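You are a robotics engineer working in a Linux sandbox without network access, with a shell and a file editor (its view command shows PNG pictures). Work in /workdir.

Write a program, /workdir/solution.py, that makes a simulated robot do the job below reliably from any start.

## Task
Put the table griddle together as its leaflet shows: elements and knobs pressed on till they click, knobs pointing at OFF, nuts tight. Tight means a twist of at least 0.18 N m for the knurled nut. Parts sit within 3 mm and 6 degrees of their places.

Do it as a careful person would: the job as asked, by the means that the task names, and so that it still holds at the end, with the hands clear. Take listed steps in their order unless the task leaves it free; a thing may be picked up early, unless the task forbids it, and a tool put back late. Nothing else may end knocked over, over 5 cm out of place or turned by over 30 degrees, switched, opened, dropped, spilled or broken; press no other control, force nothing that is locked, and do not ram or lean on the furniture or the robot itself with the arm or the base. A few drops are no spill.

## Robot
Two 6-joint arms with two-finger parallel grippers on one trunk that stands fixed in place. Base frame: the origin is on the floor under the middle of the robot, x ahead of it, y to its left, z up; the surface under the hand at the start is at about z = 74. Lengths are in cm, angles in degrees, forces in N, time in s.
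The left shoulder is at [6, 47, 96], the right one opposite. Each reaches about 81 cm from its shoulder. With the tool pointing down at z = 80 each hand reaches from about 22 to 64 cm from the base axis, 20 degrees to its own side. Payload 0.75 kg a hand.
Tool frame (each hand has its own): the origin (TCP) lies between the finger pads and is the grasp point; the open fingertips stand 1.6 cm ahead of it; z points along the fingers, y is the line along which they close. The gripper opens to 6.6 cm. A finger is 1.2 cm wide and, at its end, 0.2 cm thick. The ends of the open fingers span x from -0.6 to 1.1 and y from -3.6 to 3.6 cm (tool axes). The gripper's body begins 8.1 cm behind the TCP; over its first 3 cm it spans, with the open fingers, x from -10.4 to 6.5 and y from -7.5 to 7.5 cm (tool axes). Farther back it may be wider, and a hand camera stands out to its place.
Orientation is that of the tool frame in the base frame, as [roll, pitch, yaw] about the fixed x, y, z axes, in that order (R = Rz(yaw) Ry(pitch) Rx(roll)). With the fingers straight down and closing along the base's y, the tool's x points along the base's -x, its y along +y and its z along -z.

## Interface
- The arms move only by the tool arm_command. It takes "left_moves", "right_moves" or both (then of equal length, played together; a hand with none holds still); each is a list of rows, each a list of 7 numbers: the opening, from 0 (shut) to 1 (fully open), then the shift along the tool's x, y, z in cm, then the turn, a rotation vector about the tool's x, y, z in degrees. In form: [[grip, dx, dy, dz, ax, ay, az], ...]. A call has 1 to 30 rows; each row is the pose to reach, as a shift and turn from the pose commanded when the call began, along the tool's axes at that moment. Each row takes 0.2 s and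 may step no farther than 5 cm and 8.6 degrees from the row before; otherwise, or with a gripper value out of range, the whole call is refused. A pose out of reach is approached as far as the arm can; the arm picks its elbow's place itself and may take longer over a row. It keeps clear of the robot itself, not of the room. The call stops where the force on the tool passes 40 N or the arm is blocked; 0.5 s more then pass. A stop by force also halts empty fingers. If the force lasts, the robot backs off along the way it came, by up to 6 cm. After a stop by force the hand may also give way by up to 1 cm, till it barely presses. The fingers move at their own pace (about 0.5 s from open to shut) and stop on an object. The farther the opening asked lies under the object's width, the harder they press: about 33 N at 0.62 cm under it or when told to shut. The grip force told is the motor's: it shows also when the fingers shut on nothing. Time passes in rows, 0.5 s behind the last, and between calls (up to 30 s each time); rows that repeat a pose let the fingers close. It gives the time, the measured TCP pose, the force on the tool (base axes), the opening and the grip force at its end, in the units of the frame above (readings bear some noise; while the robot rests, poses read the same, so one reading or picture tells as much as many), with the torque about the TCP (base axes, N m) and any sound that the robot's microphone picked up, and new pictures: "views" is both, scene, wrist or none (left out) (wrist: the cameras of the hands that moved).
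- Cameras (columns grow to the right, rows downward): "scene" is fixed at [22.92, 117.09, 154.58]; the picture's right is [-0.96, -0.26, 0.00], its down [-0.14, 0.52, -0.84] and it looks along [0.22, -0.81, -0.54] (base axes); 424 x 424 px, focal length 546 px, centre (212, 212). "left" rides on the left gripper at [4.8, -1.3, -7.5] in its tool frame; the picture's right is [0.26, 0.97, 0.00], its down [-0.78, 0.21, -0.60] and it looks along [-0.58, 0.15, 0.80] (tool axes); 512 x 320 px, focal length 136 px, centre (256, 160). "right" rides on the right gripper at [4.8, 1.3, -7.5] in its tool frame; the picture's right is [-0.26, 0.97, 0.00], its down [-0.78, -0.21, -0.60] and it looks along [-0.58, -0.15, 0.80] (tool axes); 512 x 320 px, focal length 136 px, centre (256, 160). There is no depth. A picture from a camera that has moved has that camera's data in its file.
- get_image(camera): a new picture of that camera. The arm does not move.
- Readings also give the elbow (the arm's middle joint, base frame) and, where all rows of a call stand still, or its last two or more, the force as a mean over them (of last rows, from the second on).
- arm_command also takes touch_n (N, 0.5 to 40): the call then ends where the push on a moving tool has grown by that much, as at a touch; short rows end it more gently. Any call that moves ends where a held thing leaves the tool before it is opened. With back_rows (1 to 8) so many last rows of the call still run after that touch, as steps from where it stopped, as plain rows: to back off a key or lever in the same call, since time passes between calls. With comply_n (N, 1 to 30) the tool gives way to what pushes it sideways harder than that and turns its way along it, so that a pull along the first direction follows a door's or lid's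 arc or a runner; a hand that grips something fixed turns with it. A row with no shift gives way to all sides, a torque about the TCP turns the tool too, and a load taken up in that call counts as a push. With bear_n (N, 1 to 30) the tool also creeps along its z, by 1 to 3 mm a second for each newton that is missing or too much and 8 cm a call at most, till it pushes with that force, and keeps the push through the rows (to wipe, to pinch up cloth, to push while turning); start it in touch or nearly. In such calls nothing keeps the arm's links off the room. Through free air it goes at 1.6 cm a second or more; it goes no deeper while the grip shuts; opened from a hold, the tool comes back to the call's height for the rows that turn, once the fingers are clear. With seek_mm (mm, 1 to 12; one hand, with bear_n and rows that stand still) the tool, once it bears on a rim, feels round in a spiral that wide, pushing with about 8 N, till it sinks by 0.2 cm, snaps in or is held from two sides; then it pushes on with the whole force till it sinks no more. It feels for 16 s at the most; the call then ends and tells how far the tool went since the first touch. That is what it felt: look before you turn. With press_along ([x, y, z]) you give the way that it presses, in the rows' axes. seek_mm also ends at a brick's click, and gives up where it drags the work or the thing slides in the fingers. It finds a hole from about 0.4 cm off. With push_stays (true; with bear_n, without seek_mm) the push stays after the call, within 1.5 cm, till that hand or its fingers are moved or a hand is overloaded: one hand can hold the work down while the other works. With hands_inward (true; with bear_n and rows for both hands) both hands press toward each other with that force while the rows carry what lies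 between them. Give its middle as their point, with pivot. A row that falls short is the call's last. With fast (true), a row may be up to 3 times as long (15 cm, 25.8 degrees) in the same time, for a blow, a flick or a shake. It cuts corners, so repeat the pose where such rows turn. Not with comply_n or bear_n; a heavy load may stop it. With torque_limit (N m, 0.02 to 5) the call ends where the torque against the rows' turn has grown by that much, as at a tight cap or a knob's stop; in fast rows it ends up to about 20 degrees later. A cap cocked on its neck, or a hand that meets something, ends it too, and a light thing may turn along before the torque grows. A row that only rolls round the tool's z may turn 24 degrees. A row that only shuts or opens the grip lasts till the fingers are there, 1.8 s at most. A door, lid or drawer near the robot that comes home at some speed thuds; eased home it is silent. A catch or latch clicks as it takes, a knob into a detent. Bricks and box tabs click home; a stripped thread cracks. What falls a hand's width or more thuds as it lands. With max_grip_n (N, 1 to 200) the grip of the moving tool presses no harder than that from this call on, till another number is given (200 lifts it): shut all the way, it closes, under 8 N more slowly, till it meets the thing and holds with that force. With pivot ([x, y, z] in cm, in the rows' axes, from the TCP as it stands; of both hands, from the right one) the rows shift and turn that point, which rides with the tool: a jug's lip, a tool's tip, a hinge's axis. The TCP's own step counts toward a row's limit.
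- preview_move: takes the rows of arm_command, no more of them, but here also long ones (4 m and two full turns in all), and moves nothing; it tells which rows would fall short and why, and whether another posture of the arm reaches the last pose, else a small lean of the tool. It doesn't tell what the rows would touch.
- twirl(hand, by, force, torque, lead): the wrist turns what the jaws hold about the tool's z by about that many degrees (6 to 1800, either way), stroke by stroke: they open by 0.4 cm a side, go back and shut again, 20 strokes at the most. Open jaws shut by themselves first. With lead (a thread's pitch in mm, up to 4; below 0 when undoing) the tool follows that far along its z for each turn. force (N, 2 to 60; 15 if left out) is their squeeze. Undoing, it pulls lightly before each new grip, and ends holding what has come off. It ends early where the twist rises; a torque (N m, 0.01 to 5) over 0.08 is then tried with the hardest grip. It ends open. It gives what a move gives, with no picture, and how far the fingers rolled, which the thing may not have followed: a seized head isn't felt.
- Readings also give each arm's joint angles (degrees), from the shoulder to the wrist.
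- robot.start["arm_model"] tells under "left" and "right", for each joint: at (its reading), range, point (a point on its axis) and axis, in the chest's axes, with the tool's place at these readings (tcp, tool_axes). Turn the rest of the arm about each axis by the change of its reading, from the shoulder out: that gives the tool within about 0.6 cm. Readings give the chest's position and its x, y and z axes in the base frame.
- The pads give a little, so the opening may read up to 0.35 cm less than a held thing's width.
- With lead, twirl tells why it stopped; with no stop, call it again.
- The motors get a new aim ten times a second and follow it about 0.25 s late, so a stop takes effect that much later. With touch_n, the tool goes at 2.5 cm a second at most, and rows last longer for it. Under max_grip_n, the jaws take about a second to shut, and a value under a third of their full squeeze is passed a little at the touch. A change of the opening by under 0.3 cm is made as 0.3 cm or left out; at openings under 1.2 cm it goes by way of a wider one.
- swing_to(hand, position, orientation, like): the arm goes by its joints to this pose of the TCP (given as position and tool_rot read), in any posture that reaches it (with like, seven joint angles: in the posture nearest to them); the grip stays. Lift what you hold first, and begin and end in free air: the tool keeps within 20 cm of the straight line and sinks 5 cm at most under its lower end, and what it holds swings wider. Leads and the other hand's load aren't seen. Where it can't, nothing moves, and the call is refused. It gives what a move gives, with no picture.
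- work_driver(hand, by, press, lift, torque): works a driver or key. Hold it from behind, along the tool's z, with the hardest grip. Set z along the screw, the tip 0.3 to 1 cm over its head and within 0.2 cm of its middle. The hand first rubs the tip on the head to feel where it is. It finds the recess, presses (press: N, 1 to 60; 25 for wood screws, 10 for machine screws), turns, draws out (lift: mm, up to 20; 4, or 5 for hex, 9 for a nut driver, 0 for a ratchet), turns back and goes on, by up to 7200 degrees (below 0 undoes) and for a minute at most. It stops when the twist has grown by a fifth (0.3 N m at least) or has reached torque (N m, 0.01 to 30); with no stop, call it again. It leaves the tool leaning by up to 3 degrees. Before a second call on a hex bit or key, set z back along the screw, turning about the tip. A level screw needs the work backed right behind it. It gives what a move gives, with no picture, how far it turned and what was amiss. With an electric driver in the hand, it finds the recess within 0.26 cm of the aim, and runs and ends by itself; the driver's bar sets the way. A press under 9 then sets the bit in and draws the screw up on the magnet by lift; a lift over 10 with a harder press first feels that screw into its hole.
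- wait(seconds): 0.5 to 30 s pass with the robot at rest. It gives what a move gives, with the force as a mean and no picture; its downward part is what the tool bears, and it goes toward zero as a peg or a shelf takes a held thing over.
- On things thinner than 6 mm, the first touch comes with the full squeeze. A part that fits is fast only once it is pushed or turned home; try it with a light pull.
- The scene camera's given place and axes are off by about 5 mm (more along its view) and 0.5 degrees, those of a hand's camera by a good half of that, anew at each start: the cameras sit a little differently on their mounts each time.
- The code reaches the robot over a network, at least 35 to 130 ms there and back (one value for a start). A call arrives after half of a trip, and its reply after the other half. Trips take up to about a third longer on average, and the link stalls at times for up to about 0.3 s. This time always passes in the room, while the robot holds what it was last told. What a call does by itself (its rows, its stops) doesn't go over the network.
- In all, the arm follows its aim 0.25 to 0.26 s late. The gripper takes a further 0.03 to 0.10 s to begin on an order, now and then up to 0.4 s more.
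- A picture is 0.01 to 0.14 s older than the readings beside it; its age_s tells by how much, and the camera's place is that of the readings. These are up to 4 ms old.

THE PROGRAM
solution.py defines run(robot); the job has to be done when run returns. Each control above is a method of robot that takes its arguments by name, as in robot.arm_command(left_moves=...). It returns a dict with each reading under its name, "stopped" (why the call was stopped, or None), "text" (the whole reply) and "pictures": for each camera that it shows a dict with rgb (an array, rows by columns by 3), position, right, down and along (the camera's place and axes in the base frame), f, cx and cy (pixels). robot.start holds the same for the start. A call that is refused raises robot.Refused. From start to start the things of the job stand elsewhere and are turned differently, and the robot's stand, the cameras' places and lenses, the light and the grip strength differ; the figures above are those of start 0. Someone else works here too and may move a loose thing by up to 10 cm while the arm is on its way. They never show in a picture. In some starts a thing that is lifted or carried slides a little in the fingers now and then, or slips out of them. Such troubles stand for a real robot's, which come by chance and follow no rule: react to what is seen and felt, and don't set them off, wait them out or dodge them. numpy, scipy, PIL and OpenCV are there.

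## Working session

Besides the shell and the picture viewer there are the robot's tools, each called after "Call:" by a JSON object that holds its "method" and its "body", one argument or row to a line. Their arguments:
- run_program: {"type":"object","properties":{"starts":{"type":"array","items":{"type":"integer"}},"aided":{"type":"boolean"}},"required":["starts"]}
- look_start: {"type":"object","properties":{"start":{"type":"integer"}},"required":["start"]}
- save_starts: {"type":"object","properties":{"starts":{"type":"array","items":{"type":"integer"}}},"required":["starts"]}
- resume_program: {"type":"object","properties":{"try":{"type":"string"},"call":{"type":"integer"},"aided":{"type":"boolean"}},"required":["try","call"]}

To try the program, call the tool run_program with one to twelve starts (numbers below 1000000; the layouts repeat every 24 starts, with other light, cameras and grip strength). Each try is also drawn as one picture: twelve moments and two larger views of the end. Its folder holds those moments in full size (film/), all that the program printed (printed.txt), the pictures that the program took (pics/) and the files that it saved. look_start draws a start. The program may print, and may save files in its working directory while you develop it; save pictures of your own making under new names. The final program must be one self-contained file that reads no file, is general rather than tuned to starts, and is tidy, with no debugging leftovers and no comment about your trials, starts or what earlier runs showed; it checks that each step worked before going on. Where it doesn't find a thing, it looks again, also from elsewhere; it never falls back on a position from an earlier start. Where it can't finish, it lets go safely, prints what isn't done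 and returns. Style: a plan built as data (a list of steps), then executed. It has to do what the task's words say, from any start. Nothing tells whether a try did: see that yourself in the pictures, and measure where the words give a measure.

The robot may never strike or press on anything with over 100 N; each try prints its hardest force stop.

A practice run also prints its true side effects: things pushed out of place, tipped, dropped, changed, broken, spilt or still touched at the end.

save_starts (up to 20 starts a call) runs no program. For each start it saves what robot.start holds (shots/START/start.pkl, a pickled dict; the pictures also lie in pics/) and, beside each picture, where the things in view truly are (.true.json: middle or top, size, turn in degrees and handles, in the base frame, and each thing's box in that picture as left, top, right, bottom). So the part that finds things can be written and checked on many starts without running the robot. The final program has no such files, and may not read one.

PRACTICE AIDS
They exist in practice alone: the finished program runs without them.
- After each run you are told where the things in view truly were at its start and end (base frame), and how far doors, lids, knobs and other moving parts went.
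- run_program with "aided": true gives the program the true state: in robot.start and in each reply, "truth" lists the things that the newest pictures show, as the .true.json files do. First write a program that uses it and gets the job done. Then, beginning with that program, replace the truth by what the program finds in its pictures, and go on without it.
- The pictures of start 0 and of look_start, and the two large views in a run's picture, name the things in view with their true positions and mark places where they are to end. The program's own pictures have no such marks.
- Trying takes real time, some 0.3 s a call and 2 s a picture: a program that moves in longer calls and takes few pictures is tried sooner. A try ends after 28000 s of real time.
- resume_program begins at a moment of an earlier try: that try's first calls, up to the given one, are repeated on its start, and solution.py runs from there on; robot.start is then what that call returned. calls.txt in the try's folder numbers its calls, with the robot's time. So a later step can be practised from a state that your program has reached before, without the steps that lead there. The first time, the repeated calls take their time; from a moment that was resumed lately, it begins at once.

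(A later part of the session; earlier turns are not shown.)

```bash
cd /workdir/dev && ls ../runs | tail -8 && wc -l src/* && cat lg.sh
```

```text
025_start26
025_start40
025_start42
025_start43
026_start44
026_start45
026_start46
026_start47
   100 src/a_geometry.py
   110 src/b_shape.py
    66 src/c_hand.py
   159 src/c_parts.py
   322 src/d_vision.py
   111 src/e_kinematics.py
   246 src/f_arm.py
   117 src/g_kinds.py
   158 src/h_world.py
   171 src/i_planner.py
   219 src/j_survey.py
   228 src/k_skills.py
   300 src/l_fitter.py
    47 src/m_plan.py
  2354 total
# lg.sh run from_call to_call [maxlevel]
awk -v a=${2:-0} -v b=${3:-99999} -v l=${4:-1} '{n=substr($2,2)+0} n>=a && n<=b && $1<=l' /workdir/runs/$1/log.txt | sed 's/ sd .*//; s/^[0-9] //; s/  */ /g; s/\[ /[/g; s/ \]/]/g' | cut -c1-${W:-150}
```

```bash
cd /workdir/dev && cat src/k_skills.py
```

```text
# --------------------------------------------------------------------------------------
# Handling the things.
# --------------------------------------------------------------------------------------

ROUGH = spread(0.6, 0.6, 0.2, 0.4, 0.4, 6)
FINE = spread(0.15, 0.15, 0.12, 0.4, 0.4, 1.5)
ASTRAY = spread(0.4, 0.4, 0.3, 4, 4, 4)
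IN_HAND = spread(0.1, 0.05, 0.08, 0.7, 1.8, 1.0)
SLID = spread(0.55, 0.1, 0.4, 3, 8, 3)


class Handler(Surveyor):
    """Picks things up and sets them down."""

    def measure(self, picture, thing, doubt):
        """Updates a thing's pose from a picture."""
        thing.pose = thing.resting_pose
        fit = self.world.fit(picture, thing, doubt)
        logfit(self, picture, thing, doubt, fit)  #D
        if fit.quality < thing.kind.sure - 0.08:
            raise Missing(thing)
        self.world.put(thing, picture.pose @ fit.pose)

    def measure_load(self, arm, picture):
        """Updates how the thing in a hand lies between the fingers; it may have slid."""
        thing, bite = arm.load, inverse(arm.gripped) @ shift(*BITE)
        if arm.width < EMPTY:
            raise Trouble(f"the {thing.name} slipped out of the fingers")
        thing.pose = arm.pose @ arm.gripped
        near, far = (self.world.fit(picture, thing, moved_spread(bite, doubt)) for doubt in (IN_HAND, SLID))
        change = to_twist(inverse(near.pose @ bite) @ far.pose @ bite)
        slid = (far.quality > max(near.quality + 0.08, thing.kind.sure) and far.surprise < 3.8
                and change @ np.linalg.solve(IN_HAND, change) > 9)
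        if far.quality > near.quality + 0.07: note(1, "SLID", slid, near.quality, far.quality, far.surprise, change)  #D
        fit = far if slid else near
        logfit(self, picture, thing, moved_spread(bite, SLID if slid else IN_HAND), fit)  #D
        if fit.quality > thing.kind.sure - 0.12:
            arm.held = inverse(arm.pose) @ picture.pose @ fit.pose
        if slid:
            arm.gripped = arm.held

    def absent(self, pictures, point, radius):
        """The loose things near a point that the pictures should show, but don't."""
        found = []
        for thing in self.world.things:
            if (thing.posture is not None and thing.kind.bites and "guard" not in thing.name
                    and norm((thing.pose[:3, 3] - point)[:2]) < radius):
                fits = [self.world.fit(picture, thing, ROUGH) for picture in pictures]
                note(2, "roll call", thing.name, [(round(f.quality, 2), round(float(f.share), 2), round(norm(f.pose[:3, 3]))) for f in fits])  #D
                if max(fit.share for fit in fits) > 0.7 and max(fit.quality for fit in fits) < 0.33:
                    found.append(thing)
        return found

    def pick(self, thing, arm, grip):
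        note(0, "pick", thing.name, arm.hand, thing.pose[:3, 3], "lean", 180 - tilt_of(grip.pose), "skew", grip.skew, arm.joints_at(thing.pose @ grip.pose))  #D
        wide = max(grip.opening, 4.5)
        clear = self.lift_needed(arm, thing.pose @ grip.pose, wide, 0.6)
        self.travel(arm, raised(thing.pose @ grip.pose, clear + 3), wide)
        self.measure(arm.picture(), thing, ROUGH)
        arm.mishaps.append(thing.pose @ grip.pose)
        if arm.margin(thing.pose @ grip.pose) < 0:
            raise Trouble(f"the {thing.name} is out of this grip's reach")
        arm.approach(raised(thing.pose @ grip.pose, clear))
        self.measure(arm.picture(), thing, FINE)
        arm.opening = grip.opening
        arm.arrive(thing.pose @ grip.pose, max(clear - 0.4, 0))
        arm.grip(0)
        note(1, "gripped", arm.width, "of", grip.width, to_twist(inverse(arm.pose) @ thing.pose @ grip.pose))  #D
        if not -0.45 < arm.width - grip.width < (0.9 if grip.skew else 0.45) or arm.width < EMPTY:
            raise Trouble(f"the fingers missed the {thing.name}")
        astray = to_twist(inverse(arm.pose) @ thing.pose @ grip.pose) * (1, 0, 1, 0, 1, 0)
        taken = grip if arm.width > grip.width + 0.15 else grip.square()
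        arm.held = arm.gripped = from_twist(astray) @ inverse(taken.pose)
        arm.load, arm.origin, arm.clicks = thing, arm.pose @ arm.held, 0
        if thing.home is None:
            thing.home = thing.resting_pose
        thing.seat = thing.posture = None
        arm.move(raised(arm.pose, 2.5), speed=4)
        self.measure_load(arm, arm.picture())
        arm.mishaps.pop()

    def let_go(self, arm, slack=1.2):
        """Stops pushing, opens the fingers and lifts them clear."""
        if arm.load:
            arm.load.pose = arm.pose @ arm.held
        arm.relax()
        arm.grip(arm.width + slack)
        arm.load = None
        arm.move(raised(arm.pose, self.lift_needed(arm, arm.pose, arm.opening, 1.5)), speed=6)

    def set_down(self, arm, pose):
        thing = arm.load
        note(0, "set down", thing.name, pose[:3, 3], yaw_of(pose))  #D
        self.travel(arm, raised(pose, 3.5) @ inverse(arm.held))
        picture = arm.picture()
        self.measure_load(arm, picture)
        for other in self.absent([picture], pose[:3, 3], 13) if pose is not arm.origin else ():
            raise Missing(other)
        arm.approach(pose @ inverse(arm.held), arm.held[:3, 3], 0.4, 0.4)
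        note(1, "landed", (arm.pose @ arm.held - pose)[:3, 3])  #D
        if (arm.pose @ arm.held - pose)[2, 3] > 0.7:
            arm.mishaps.append(arm.pose)
            raise Trouble(f"something lies under the {thing.name}")
        self.let_go(arm)
        posture = thing.kind.postures()[thing.lie]
        thing.posture = raised(posture, pose[2, 3] - posture[2, 3] - TABLE)
        arm.grip(OPEN)
        self.measure(arm.picture(), thing, FINE * 4)

    def empty_hands(self):
        """Sets down what the hands hold, where it came from if that can be, and lifts them clear."""
        for arm in self.arms:
            if arm.load:
                arm.grip(0)
            if arm.load and arm.width > EMPTY:
                arm.move(raised(arm.pose, 3), speed=4)
                relief = self.world.relief(arm.load)
                spots = list(free_spots(self.world, arm.load, relief, arm.load.kind.postures()[arm.load.lie]))
                if tilt_of(arm.origin) < 5 and not self.world.base.covers(arm.origin[:3, 3], 0):
                    spots = [arm.origin]
                costs = grip_costs(arm, spots, [Grip(inverse(arm.held), arm.width)], relief)[:, 0]
                costs += [0.05 * norm((spot - arm.pose)[:3, 3]) for spot in spots]
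                self.set_down(arm, spots[costs.argmin()])
            elif arm.load or self.lift_needed(arm, arm.pose, arm.width, 0.5):
                self.let_go(arm)

    def search(self, thing):
        """Looks for a thing around where it was last, and then all over the table."""
        world, point, pictures = self.world, np.r_[thing.pose[:2, 3], TABLE], []
        near, far = sorted(self.arms, key=lambda arm: norm(point - SHOULDERS[arm.hand]))
        levels = (0, FLOOR, DECK) if world.base.covers(point, 6) else (0,)
        postures = [raised(posture, level) for level in levels for posture in (np.eye(4), *thing.kind.toppled)]
        world.things.remove(thing)
        try:
            for arm, roll in ((None, 0), (near, None), (far, None), (near, 70), (far, 70)):
                pictures += self.sweep(arm, roll) if arm else filter(
                    None, [self.view(near, point, 24, roll) for roll in (-50, 50)])
                for found in self.find(TopView(pictures), thing.name, 1, postures) if pictures else ():
                    thing.pose, thing.posture = found.pose, found.posture
                    world.things.remove(found)
                    note(0, "FOUND", thing.name, thing.pose[:3, 3], tilt_of(thing.pose))  #D
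                    return
            raise Impasse(f"the {thing.name} was not found again")
        finally:
            world.things.append(thing)

    def find_again(self, thing):
        """Finds out where a thing is now."""
        world = self.world
        if thing is world.base:
            world.put(thing, self.find_base())
            for picture in self.overview(thing.pose[:3, 3]):
                self.measure(picture, thing, ROUGH * 4)
        elif thing.posture is None and world.base.covers(thing.pose[:3, 3], 1):
            try:
                for picture, doubt in zip(self.close_looks(thing.middle), (ASTRAY, FINE * 4)):
                    self.measure(picture, thing, doubt)
            except Missing:
                self.search(thing)
        elif "guard" in thing.name:
            rack = world.named("rack")[0]
            before = inverse(rack.pose)
            self.search(rack)
            for other in world.things:
                if "guard" in other.name and other.seat is None:
                    other.pose, other.posture = rack.pose @ before @ other.pose, shift(z=RACK_FLOOR)
        else:
            self.search(thing)

    def review(self, point):
        """Looks over the things around a point, and finds those again that have been moved."""
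        for thing in self.absent(self.overview(point), point, 32):
            self.find_again(thing)

    def persist(self, action, choose):
        """Repeats an action on what is chosen for it, until it reports that it is done."""
        doubtful = []
        for _ in range(10):
            try:
                while doubtful:
                    self.empty_hands()
                    self.find_again(doubtful[-1])
                    doubtful.pop()
                thing, choice = choose()
                doubtful = [thing]
                if action(thing, choice):
                    return
                doubtful = []
            except Impasse:
                raise
            except Trouble as trouble:
                note(0, "TROUBLE", trouble)  #D
                print("Trying again:", trouble)
                if isinstance(trouble, Missing) and trouble.thing not in doubtful:
                    doubtful.append(trouble.thing)
        raise Impasse("it did not work in several tries")

    def choose(self, things, goal):
        """Of some things, the one that is easiest to take to a goal, and how."""
        things = [thing for thing in things if thing.posture is None] or things
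        options = [(thing, goal.from_poses([thing.pose], self.world.relief(thing))[0]) for thing in things]
        least = min([costs[0] for _, costs in goal.options.values()], default=np.inf)
        if min(choice.cost for _, choice in options) > least + HOP_COST and "guard" not in things[0].name:
            options += [(thing, choose_hop(self.arms, self.world, thing, goal)) for thing in things]
        note(1, "choose", least, [(round(float(c.cost), 1), c.arm and c.arm.hand) for _, c in options])  #D
        thing, choice = min(options, key=lambda option: option[1].cost)
        if not choice.arm or not goal.options:
            raise Impasse(f"no grip takes the {thing.name} to its place")
        return thing, choice

    def hop(self, thing, choice):
        self.pick(thing, choice.arm, choice.grip)
        self.set_down(choice.arm, choice.spot)
        return True

    def bring(self, things, make_goal, finish):
        """Takes one of some things to a goal, by way of other spots where it must."""
        def action(thing, choice):
            if choice.spot is not None:
                return not self.hop(thing, choice)
            self.pick(thing, choice.arm, choice.grip)
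            goal = make_goal()
            twin = grip_costs(choice.arm, goal.poses, [choice.grip], goal.relief, 0.2).argmin()
            choice.arm.mishaps.append(goal.poses[twin] @ choice.grip.pose)
            finish(choice.arm, turn(z=thing.kind.yaws()[twin]))
            choice.arm.mishaps.pop()
            return True
        self.persist(action, lambda: self.choose(things, make_goal()))
```

```bash
cd /workdir/dev && cat src/l_fitter.py src/m_plan.py
```

```text
NUT_TORQUE, NUT_LEAD = 0.28, 1.0
SEATED = spread(0.07, 0.07, 0.05, 0.5, 0.5, 0.8)


class Fitter(Handler):
    """Slides the base, and fits the parts to it."""

    def goal(self, name, seat, base_pose=None):
        base = self.world.base if base_pose is None else Thing("base", base_pose)
        fitted = [thing for thing in self.world.things if thing.seat is not None]
        return Goal(self.arms, KINDS[name], base.pose @ seat, Relief([base] + fitted))

    def best_hold(self, arm, bites, poses):
        """The grip on the base that suits an arm best at all of some poses."""
        grips = Kind(None, bites=bites, lean=42).grips()
        costs = grip_costs(arm, poses, grips).sum(axis=0) + [grip.cost for grip in grips]
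        tools = self.world.base.pose @ np.array([grip.pose for grip in grips])
        costs[self.world.relief().depth(tools, BODY_POINTS, 1.0) > -0.5] = np.inf
        note(2, "hold", arm.hand, costs.min(), carry(grips[costs.argmin()].pose, BITE), 180 - tilt_of(grips[costs.argmin()].pose))  #D
        return grips[costs.argmin()] if np.isfinite(costs.min()) else None

    def lay_hands(self, bites, end):
        """Brings both hands to the base. Returns how far toward a pose they can take it."""
        base = self.world.base
        for farthest in slide_path(base.pose, end, 1.0)[::-1]:
            grips = {arm: self.best_hold(arm, bites[arm], [base.pose, farthest]) for arm in self.arms}
            if all(grips.values()):
                break
        else:
            raise Trouble("the base is out of reach")
        if not self.robot: return farthest  #D
        for arm in self.arms:
            self.park(arm)
        for arm, grip in grips.items():
            arm.opening = grip.opening
        play_together({arm: arm.track(*self.route(arm, raised(base.pose @ grip.pose, 5), OPEN))
                       for arm, grip in grips.items()})
        for arm, grip in grips.items():
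            self.measure(arm.picture(), base, ROUGH)
            arm.approach(raised(base.pose @ grip.pose, 3))
            arm.approach(base.pose @ grip.pose, clear=2.5)
        return farthest

    def slide(self, end, push, lift):
        """Slides the base with both hands. Each pushes harder the farther it stays behind."""
        base = self.world.base
        start = flat_pose(*base.pose[:3, 3], yaw_of(base.pose))
        holds = {arm: inverse(start) @ arm.pose for arm in self.arms}
        forces = {arm: push * unit((end @ holds[arm] - arm.pose)[:3, 3] * LEVEL) for arm in self.arms}
        path, behind = [start] + slide_path(start, end, 1.4), 0.0
        for _ in range(len(path) + 12):
            if behind < 1.0 and len(path) > 1:
                path.pop(0)
            tracks = {}
            for arm in self.arms:
                aim = (arm.joints_at(path[0] @ holds[arm]) - arm.lags.mean(axis=0)
                       + arm.strain(forces[arm] + lift * UP))
                tracks[arm] = np.linspace(arm.aim, np.clip(aim, JOINT_LOW, JOINT_HIGH), 5)[1:]
            play_together(tracks)
            lags = {arm: arm.error(path[0] @ holds[arm], BITE)[:3] * LEVEL for arm in self.arms}
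            behind = max(map(norm, lags.values()))
            note(2, "slide", len(path), *[np.r_[arm.error(path[0] @ holds[arm], BITE)[:3], forces[arm][:2], arm.force] for arm in self.arms])  #D
            self.world.put(base, shift(*-np.mean(list(lags.values()), axis=0)) @ path[0])
            if len(path) == 1 and behind < 0.6:
                break
            for arm, lag in lags.items():
                force = forces[arm] + 1.8 * lag
                forces[arm] = force * min(1, 22 / (norm(force) + 1e-6))

    def leave_base(self):
        """Takes both hands off the base and looks where it stands."""
        play_together({arm: np.linspace(arm.aim, arm.joints - arm.lags.mean(axis=0), 4)[1:]
                       for arm in self.arms})
        for arm in self.arms:
            arm.opening = arm.width + 1.2
        play_together({arm: [arm.aim] * 2 for arm in self.arms})
        play_together({arm: arm.track(raised(arm.pose, 5), speed=6) for arm in self.arms})
        picture = self.arms[0].picture()
        for arm in self.arms:
            self.park(arm)
        try:
            self.measure(picture, self.world.base, ROUGH * 2)
        except Missing:
            self.find_again(self.world.base)

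    def move_base(self, end, take_hold, push, lift, tolerance):
        """Slides the base until the cameras show it near enough to a pose."""
        base = self.world.base
        for _ in range(3):
            try:
                self.slide(take_hold(), push, lift)
            except Trouble as trouble:
                print("Trying again:", trouble)
                note(0, "TROUBLE", trouble)  #D
            self.leave_base()
            error = to_twist(inverse(end) @ base.pose)
            note(0, "base moved", base.pose[:3, 3], yaw_of(base.pose), error)  #D
            if norm(error[:2]) + abs(error[5]) * RAD * 10 < tolerance:
                return True
        return False

    def draw_base(self, seats, later):
        """Clears a lane, and draws the base by its side walls to where the arms reach all of it."""
        world = self.world
        end, then = choose_work_pose(self.arms, world, seats, later)
        if np.allclose(end, world.base.pose):
            return
        ghosts = [Thing("base", pose) for pose in slide_path(world.base.pose, end) + [then]]

        def next_in_the_way():
            options = []
            for thing in in_the_way(world, end):
                if thing.name == "pin block":
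                    goal = Goal(self.arms, thing.kind, thing.pose if thing.home is None else thing.home, Relief([]))
                else:
                    own = [seat for name, seat in seats + later if name == thing.name]
                    own.sort(key=lambda seat: (end @ seat)[1, 3])
                    goal = self.goal(thing.name, own[ranks[thing]], end)
                options.append((thing, choose_hop(self.arms, world, thing, goal, ghosts)))
                if options[-1][1].cost < HOP_COST + 6:
                    break
            note(1, "clear", [(t.name, round(float(c.cost), 1)) for t, c in options])  #D
            thing, choice = min(options, key=lambda option: option[1].cost)
            if not choice.arm:
                raise Impasse(f"the {thing.name} can't be moved out of the base's way")
            return thing, choice

        def take_hold():
            wall = 13.35 * np.sign(world.base.pose[1, 0])
            farthest = self.lay_hands({arm: [(wall * arm.side, y, 4.75, 90, 1.5, 0) for y in (-1.2, 0.3, 4.2)]
                                       for arm in self.arms}, end)
            for arm in self.arms:
                if not self.robot: break  #D
                arm.grip(0)
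                if abs(arm.width - 1.5) > 0.5:
                    raise Trouble("the fingers missed the base's wall")
            return farthest

        ranks = {thing: sum(other.pose[1, 3] < thing.pose[1, 3] for other in world.named(thing.name))
                 for thing in world.things}
        for _ in range(len(world.things)):
            if not in_the_way(world, end):
                self.review(end[:3, 3])
            if not in_the_way(world, end):
                break
            self.persist(self.hop, next_in_the_way)
        if world.base.home is None:
            world.base.home = world.base.pose
        if not self.move_base(end, take_hold, 6.5, 0.0, 1.6):
            raise Impasse("the base did not slide to its place")

    def return_base(self):
        """Pushes the base back by its near corners."""
        base = self.world.base

        def take_hold():
            facing = np.sign(base.pose[1, 0])
            farthest = self.lay_hands({arm: [(14.4 * arm.side * facing, 10.15 * facing, 3.8, 45 * arm.side, 1.7, 0)]
                                       for arm in self.arms}, base.home)
            if not self.robot: return farthest  #D
            inward = {arm: base.pose[:3, :3] @ (arm.side, 1, 0) * -facing for arm in self.arms}
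            play_together({arm: arm.track(shift(*0.6 * inward[arm]) @ arm.pose, speed=2) for arm in self.arms})
            return farthest

        if base.home is not None and not self.move_base(base.home, take_hold, 9.0, 5.0, 3.0):
            print("The base did not slide all the way back.")

    def return_block(self):
        """Takes the pin block back to where it stood, or just short of the base."""
        block = self.world.named("pin block")[0]
        if block.home is not None:
            relief, outline = self.world.relief(block), block.kind.shape.samples[:, :3]
            spots = [shift(-x) @ block.home for x in (0, 1, 2, 3)]
            spots = [spot for margin in (2.0, 1.0) for spot in spots if relief.depth(spot, outline, margin) < 0.05]
            if not spots:
                raise Impasse("the pin block's place is not free")
            self.bring([block], lambda: Goal(self.arms, block.kind, spots[0], relief, [0]),
                       lambda arm, twin: self.set_down(arm, spots[0] @ twin))

    def line_up(self, arm, seat, doubt):
        """Looks at the base and the load; returns the tool's pose with the load on its seat."""
        picture = arm.picture()
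        self.measure_load(arm, picture)
        self.measure(picture, self.world.base, doubt)
        return self.world.base.pose @ seat @ inverse(arm.held)

    def feel_in(self, arm, seat):
        """Sets the load on its seat's mouth again and again, in a spiral, until it goes in."""
        kind, drift = arm.load.kind, np.zeros(3)
        height = max(kind.entry, DECK - seat[2, 3]) + 2
        self.travel(arm, raised(self.world.base.pose @ seat, height) @ inverse(arm.held))
        goal = self.line_up(arm, seat, ROUGH * 0.5)
        for attempt in range(20):
            point = arm.held[:3, 3]
            if attempt % 5 == 0:
                arm.approach(raised(goal, kind.entry + 0.5), point, 0.3)
                goal = self.line_up(arm, seat, FINE)
            radius = 0.9 * kind.play * np.sqrt(attempt)
            offset = radius * np.array([np.cos(2.4 * attempt), np.sin(2.4 * attempt), 0])
            arm.approach(shift(*(offset + drift)) @ raised(goal, kind.entry), point, 0.3, 0.95)
            error = -arm.error(goal, point)
            enough = min(kind.bed, kind.entry - kind.drop(inverse(arm.held)) - 0.1)
            note(1, "peck", attempt, "offset", offset[:2], "at", error, "sunk", kind.entry - error[2], "of", enough)  #D
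            if arm.clicks or kind.entry - error[2] > enough and norm(error[:2]) < 0.22 + radius:
                return goal
            drift += 0.4 * (offset - error[:3]) * LEVEL
        raise Trouble(f"the {arm.load.name} did not go in")

    def sink(self, arm, goal):
        """Lowers the load from its seat's mouth to the bottom, swaying it where it sticks."""
        point, drop = arm.held[:3, 3], arm.load.kind.drop(inverse(arm.held))
        for force in (0, 2, 3.5, 5):
            left = -arm.error(goal, point)[2] - drop
            note(1, "sink", force, -arm.error(goal, point), "drop", drop, arm.force)  #D
            if left < (0.2 if force else 0.05):
                return
            if force:
                arm.bear(4 + force)
                arm.sway(force)
            else:
                arm.ramp(arm.downward(point) * (left + 0.1), 2 + int(left / 0.25))
        if -arm.error(goal, point)[2] - drop > 0.45:
            raise Trouble(f"the {arm.load.name} sticks above its seat")

    def press(self, arm, goal):
        """Presses the load straight down, harder and harder until it clicks."""
        for force in (10, 16, 21, 25, 28, 31):
            if not arm.clicks:
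                arm.bear(force)
                note(1, "press", force, -arm.error(goal, BITE)[:3], arm.force)  #D
        if not arm.clicks:
            raise Trouble(f"the {arm.load.name} did not click")

    def spin(self, arm, goal):
        """Runs the nut down by one long stroke in a light grip; returns the twist that it took."""
        arm.grip(4.0)
        if norm(arm.error(goal, UP)[:3] * (0.7, 0.7, 1)) > 0.3 or not arm.aim_known:
            self.let_go(arm, 0)
            arm.fix_aim()
            arm.move(raised(goal, 2.5))
            arm.arrive(goal, 1.5)
        arm.ramp(ROLL * (-155 - arm.aim[5]), 14)
        arm.grip(2.2)
        arm.ramp(ROLL * 310, 18)
        note(1, "spin", -arm.error(goal, UP)[:3], arm.width, (arm.aim - arm.joints)[5])  #D
        return (arm.aim - arm.joints)[5] * STIFFNESS[5] / 100

    def screw(self, arm, goal):
        """Spins the nut down, and tightens it until it takes the full twist and turns no farther."""
        arm.relax()
        arm.load.pose, arm.load = arm.pose @ arm.held, None
        for stroke in range(14):
            if self.spin(arm, goal) > NUT_TORQUE and stroke > 4 or stroke > 7:
                arm.grip(4.0)
                arm.ramp(ROLL * (-60 - arm.aim[5]), 10)
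                reply = self.robot.twirl(hand=arm.hand, by=90, force=60, torque=NUT_TORQUE, lead=NUT_LEAD)
                arm.read(reply)
                arm.lose_aim()
                arm.opening = arm.width
                note(1, "twirl", -arm.error(goal, UP)[:3], arm.width, reply["fingers rolled"], reply["stopped"])  #D
                if "torque" in (reply["stopped"] or "") and reply["fingers rolled"] < 45:
                    return
        raise Impasse("the nut does not get tight")

    def check(self, arm, thing, seat):
        """Looks whether a part that was let go sits on its seat; in doubt, from more sides."""
        base, gains = self.world.base, []
        arm.grip(OPEN)
        for roll in (None, 0, 80, -80):
            picture = arm.picture() if roll is None else self.view(arm, thing.middle, 15, roll)
            if picture is None:
                continue
            self.measure(picture, base, FINE * 9)
            if not roll or not gains:
                offset, doubt, gains = np.eye(4), ASTRAY, []
            seated = self.world.fit(picture, thing, SEATED, base.pose @ seat)
            astray = self.world.fit(picture, thing, doubt, base.pose @ seat @ offset)
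            offset, doubt = inverse(base.pose @ seat) @ picture.pose @ astray.pose, astray.covariance + SEATED
            gains.append(astray.quality - seated.quality)
            middle = carry(inverse(thing.pose), thing.middle)
            near = (norm((carry(offset, middle) - middle) * (1, 1, 0.6)) < 0.24
                    and norm(to_twist(offset)[3:6 if thing.kind.period else 5]) < 4)
            note(0, "CHECK", thing.name, "seated", seated.quality, "astray", astray.quality, "share", seated.share, carry(offset, middle) - middle, to_twist(offset)[3:], near)  #D
            keep("fit", n=picture.n, name=thing.name, pose=astray.pose)  #D
            if seated.quality > thing.kind.sure - 0.12 and (near or np.mean(gains) < 0.03):
                thing.pose, thing.seat = base.pose @ seat, seat
                return
        thing.pose = base.pose @ seat @ offset
        raise (Trouble if thing.kind.fixing == "lay" else Impasse)(f"the {thing.name} does not sit right")

    def fit(self, name, seat):
        """Fits one more part of a kind."""
        def finish(arm, twin):
            thing = arm.load
            fasten = {"lay": self.sink, "click": self.press, "screw": self.screw}[thing.kind.fixing]
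            fasten(arm, self.feel_in(arm, seat @ twin))
            self.let_go(arm, 0.6)
            self.check(arm, thing, seat @ twin)
        loose = [thing for thing in self.world.named(name) if thing.seat is None]
        self.bring(loose, lambda: self.goal(name, seat), finish)
# --------------------------------------------------------------------------------------
# The plan: the leaflet's steps in their order, each part with its seat in the base's frame.
# --------------------------------------------------------------------------------------

SIDES = (-1, 1)
SEATS = (
    [("ceramic rest", shift(side * BAY, -1.59, FLOOR)) for side in SIDES]
    + [("heating element", shift(side * BAY, 5.155, SOCKET)) for side in SIDES]
    + [("ribbed plate", shift(-6.33, MIDDLE, LEDGE)), ("flat plate", shift(6.33, MIDDLE, LEDGE))]
    + [("lock pin", shift(side * 6.32, 7.56, 4.1)) for side in SIDES]
    + [("side handle", shift(side * STUD, MIDDLE, BRACKET)) for side in SIDES]
    + [("knurled nut", shift(side * STUD, MIDDLE, DECK)) for side in SIDES]
    + [("short guard", flat_pose(side * 13.355, MIDDLE, GROOVE, 90)) for side in SIDES]
    + [("long guard", shift(0, 9.105, GROOVE)), ("grease cup", shift(9.99, -7.045, WELL))]
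    + [("knob", shift(x, y, 5.95)) for x, y in SPINDLES])

PLAN = (
    [("find the parts", Fitter.survey, ()),
     ("draw the base within reach", Fitter.draw_base, (SEATS[:4], SEATS[4:]))]
    + [(f"fit a {name}", Fitter.fit, (name, seat)) for name, seat in SEATS[:4]]
    + [("draw the base within reach", Fitter.draw_base, (SEATS[4:], []))]
    + [(f"fit a {name}", Fitter.fit, (name, seat)) for name, seat in SEATS[4:]]
    + [("push the base back", Fitter.return_base, ()),
       ("put the pin block back", Fitter.return_block, ())])


def run(robot):
    robot = Rec(robot)  #D
    if "RESUME" in globals(): Fitter.__init__ = lambda *a: None  #D
    fitter, done = Fitter(robot), 0
    if "RESUME" in globals(): fitter, done = resume(robot, RESUME)  #D
    try:
        for _, action, arguments in PLAN[done:]:
            action(fitter, *arguments)
            done += 1
            checkpoint(fitter, done)  #D
            if done == globals().get("LAST"): return  #D
    except (Trouble, robot.Refused) as trouble:
        print(f"Stopped, because {trouble}. Not done:", "; ".join(step[0] for step in PLAN[done:]))
        note(0, "STOPPED", trouble)  #D
        with suppress(Trouble, robot.Refused):
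            fitter.empty_hands()
    for arm in fitter.arms:
        with suppress(Trouble, robot.Refused):
            if arm.load:
                fitter.let_go(arm)
            fitter.park(arm)
```

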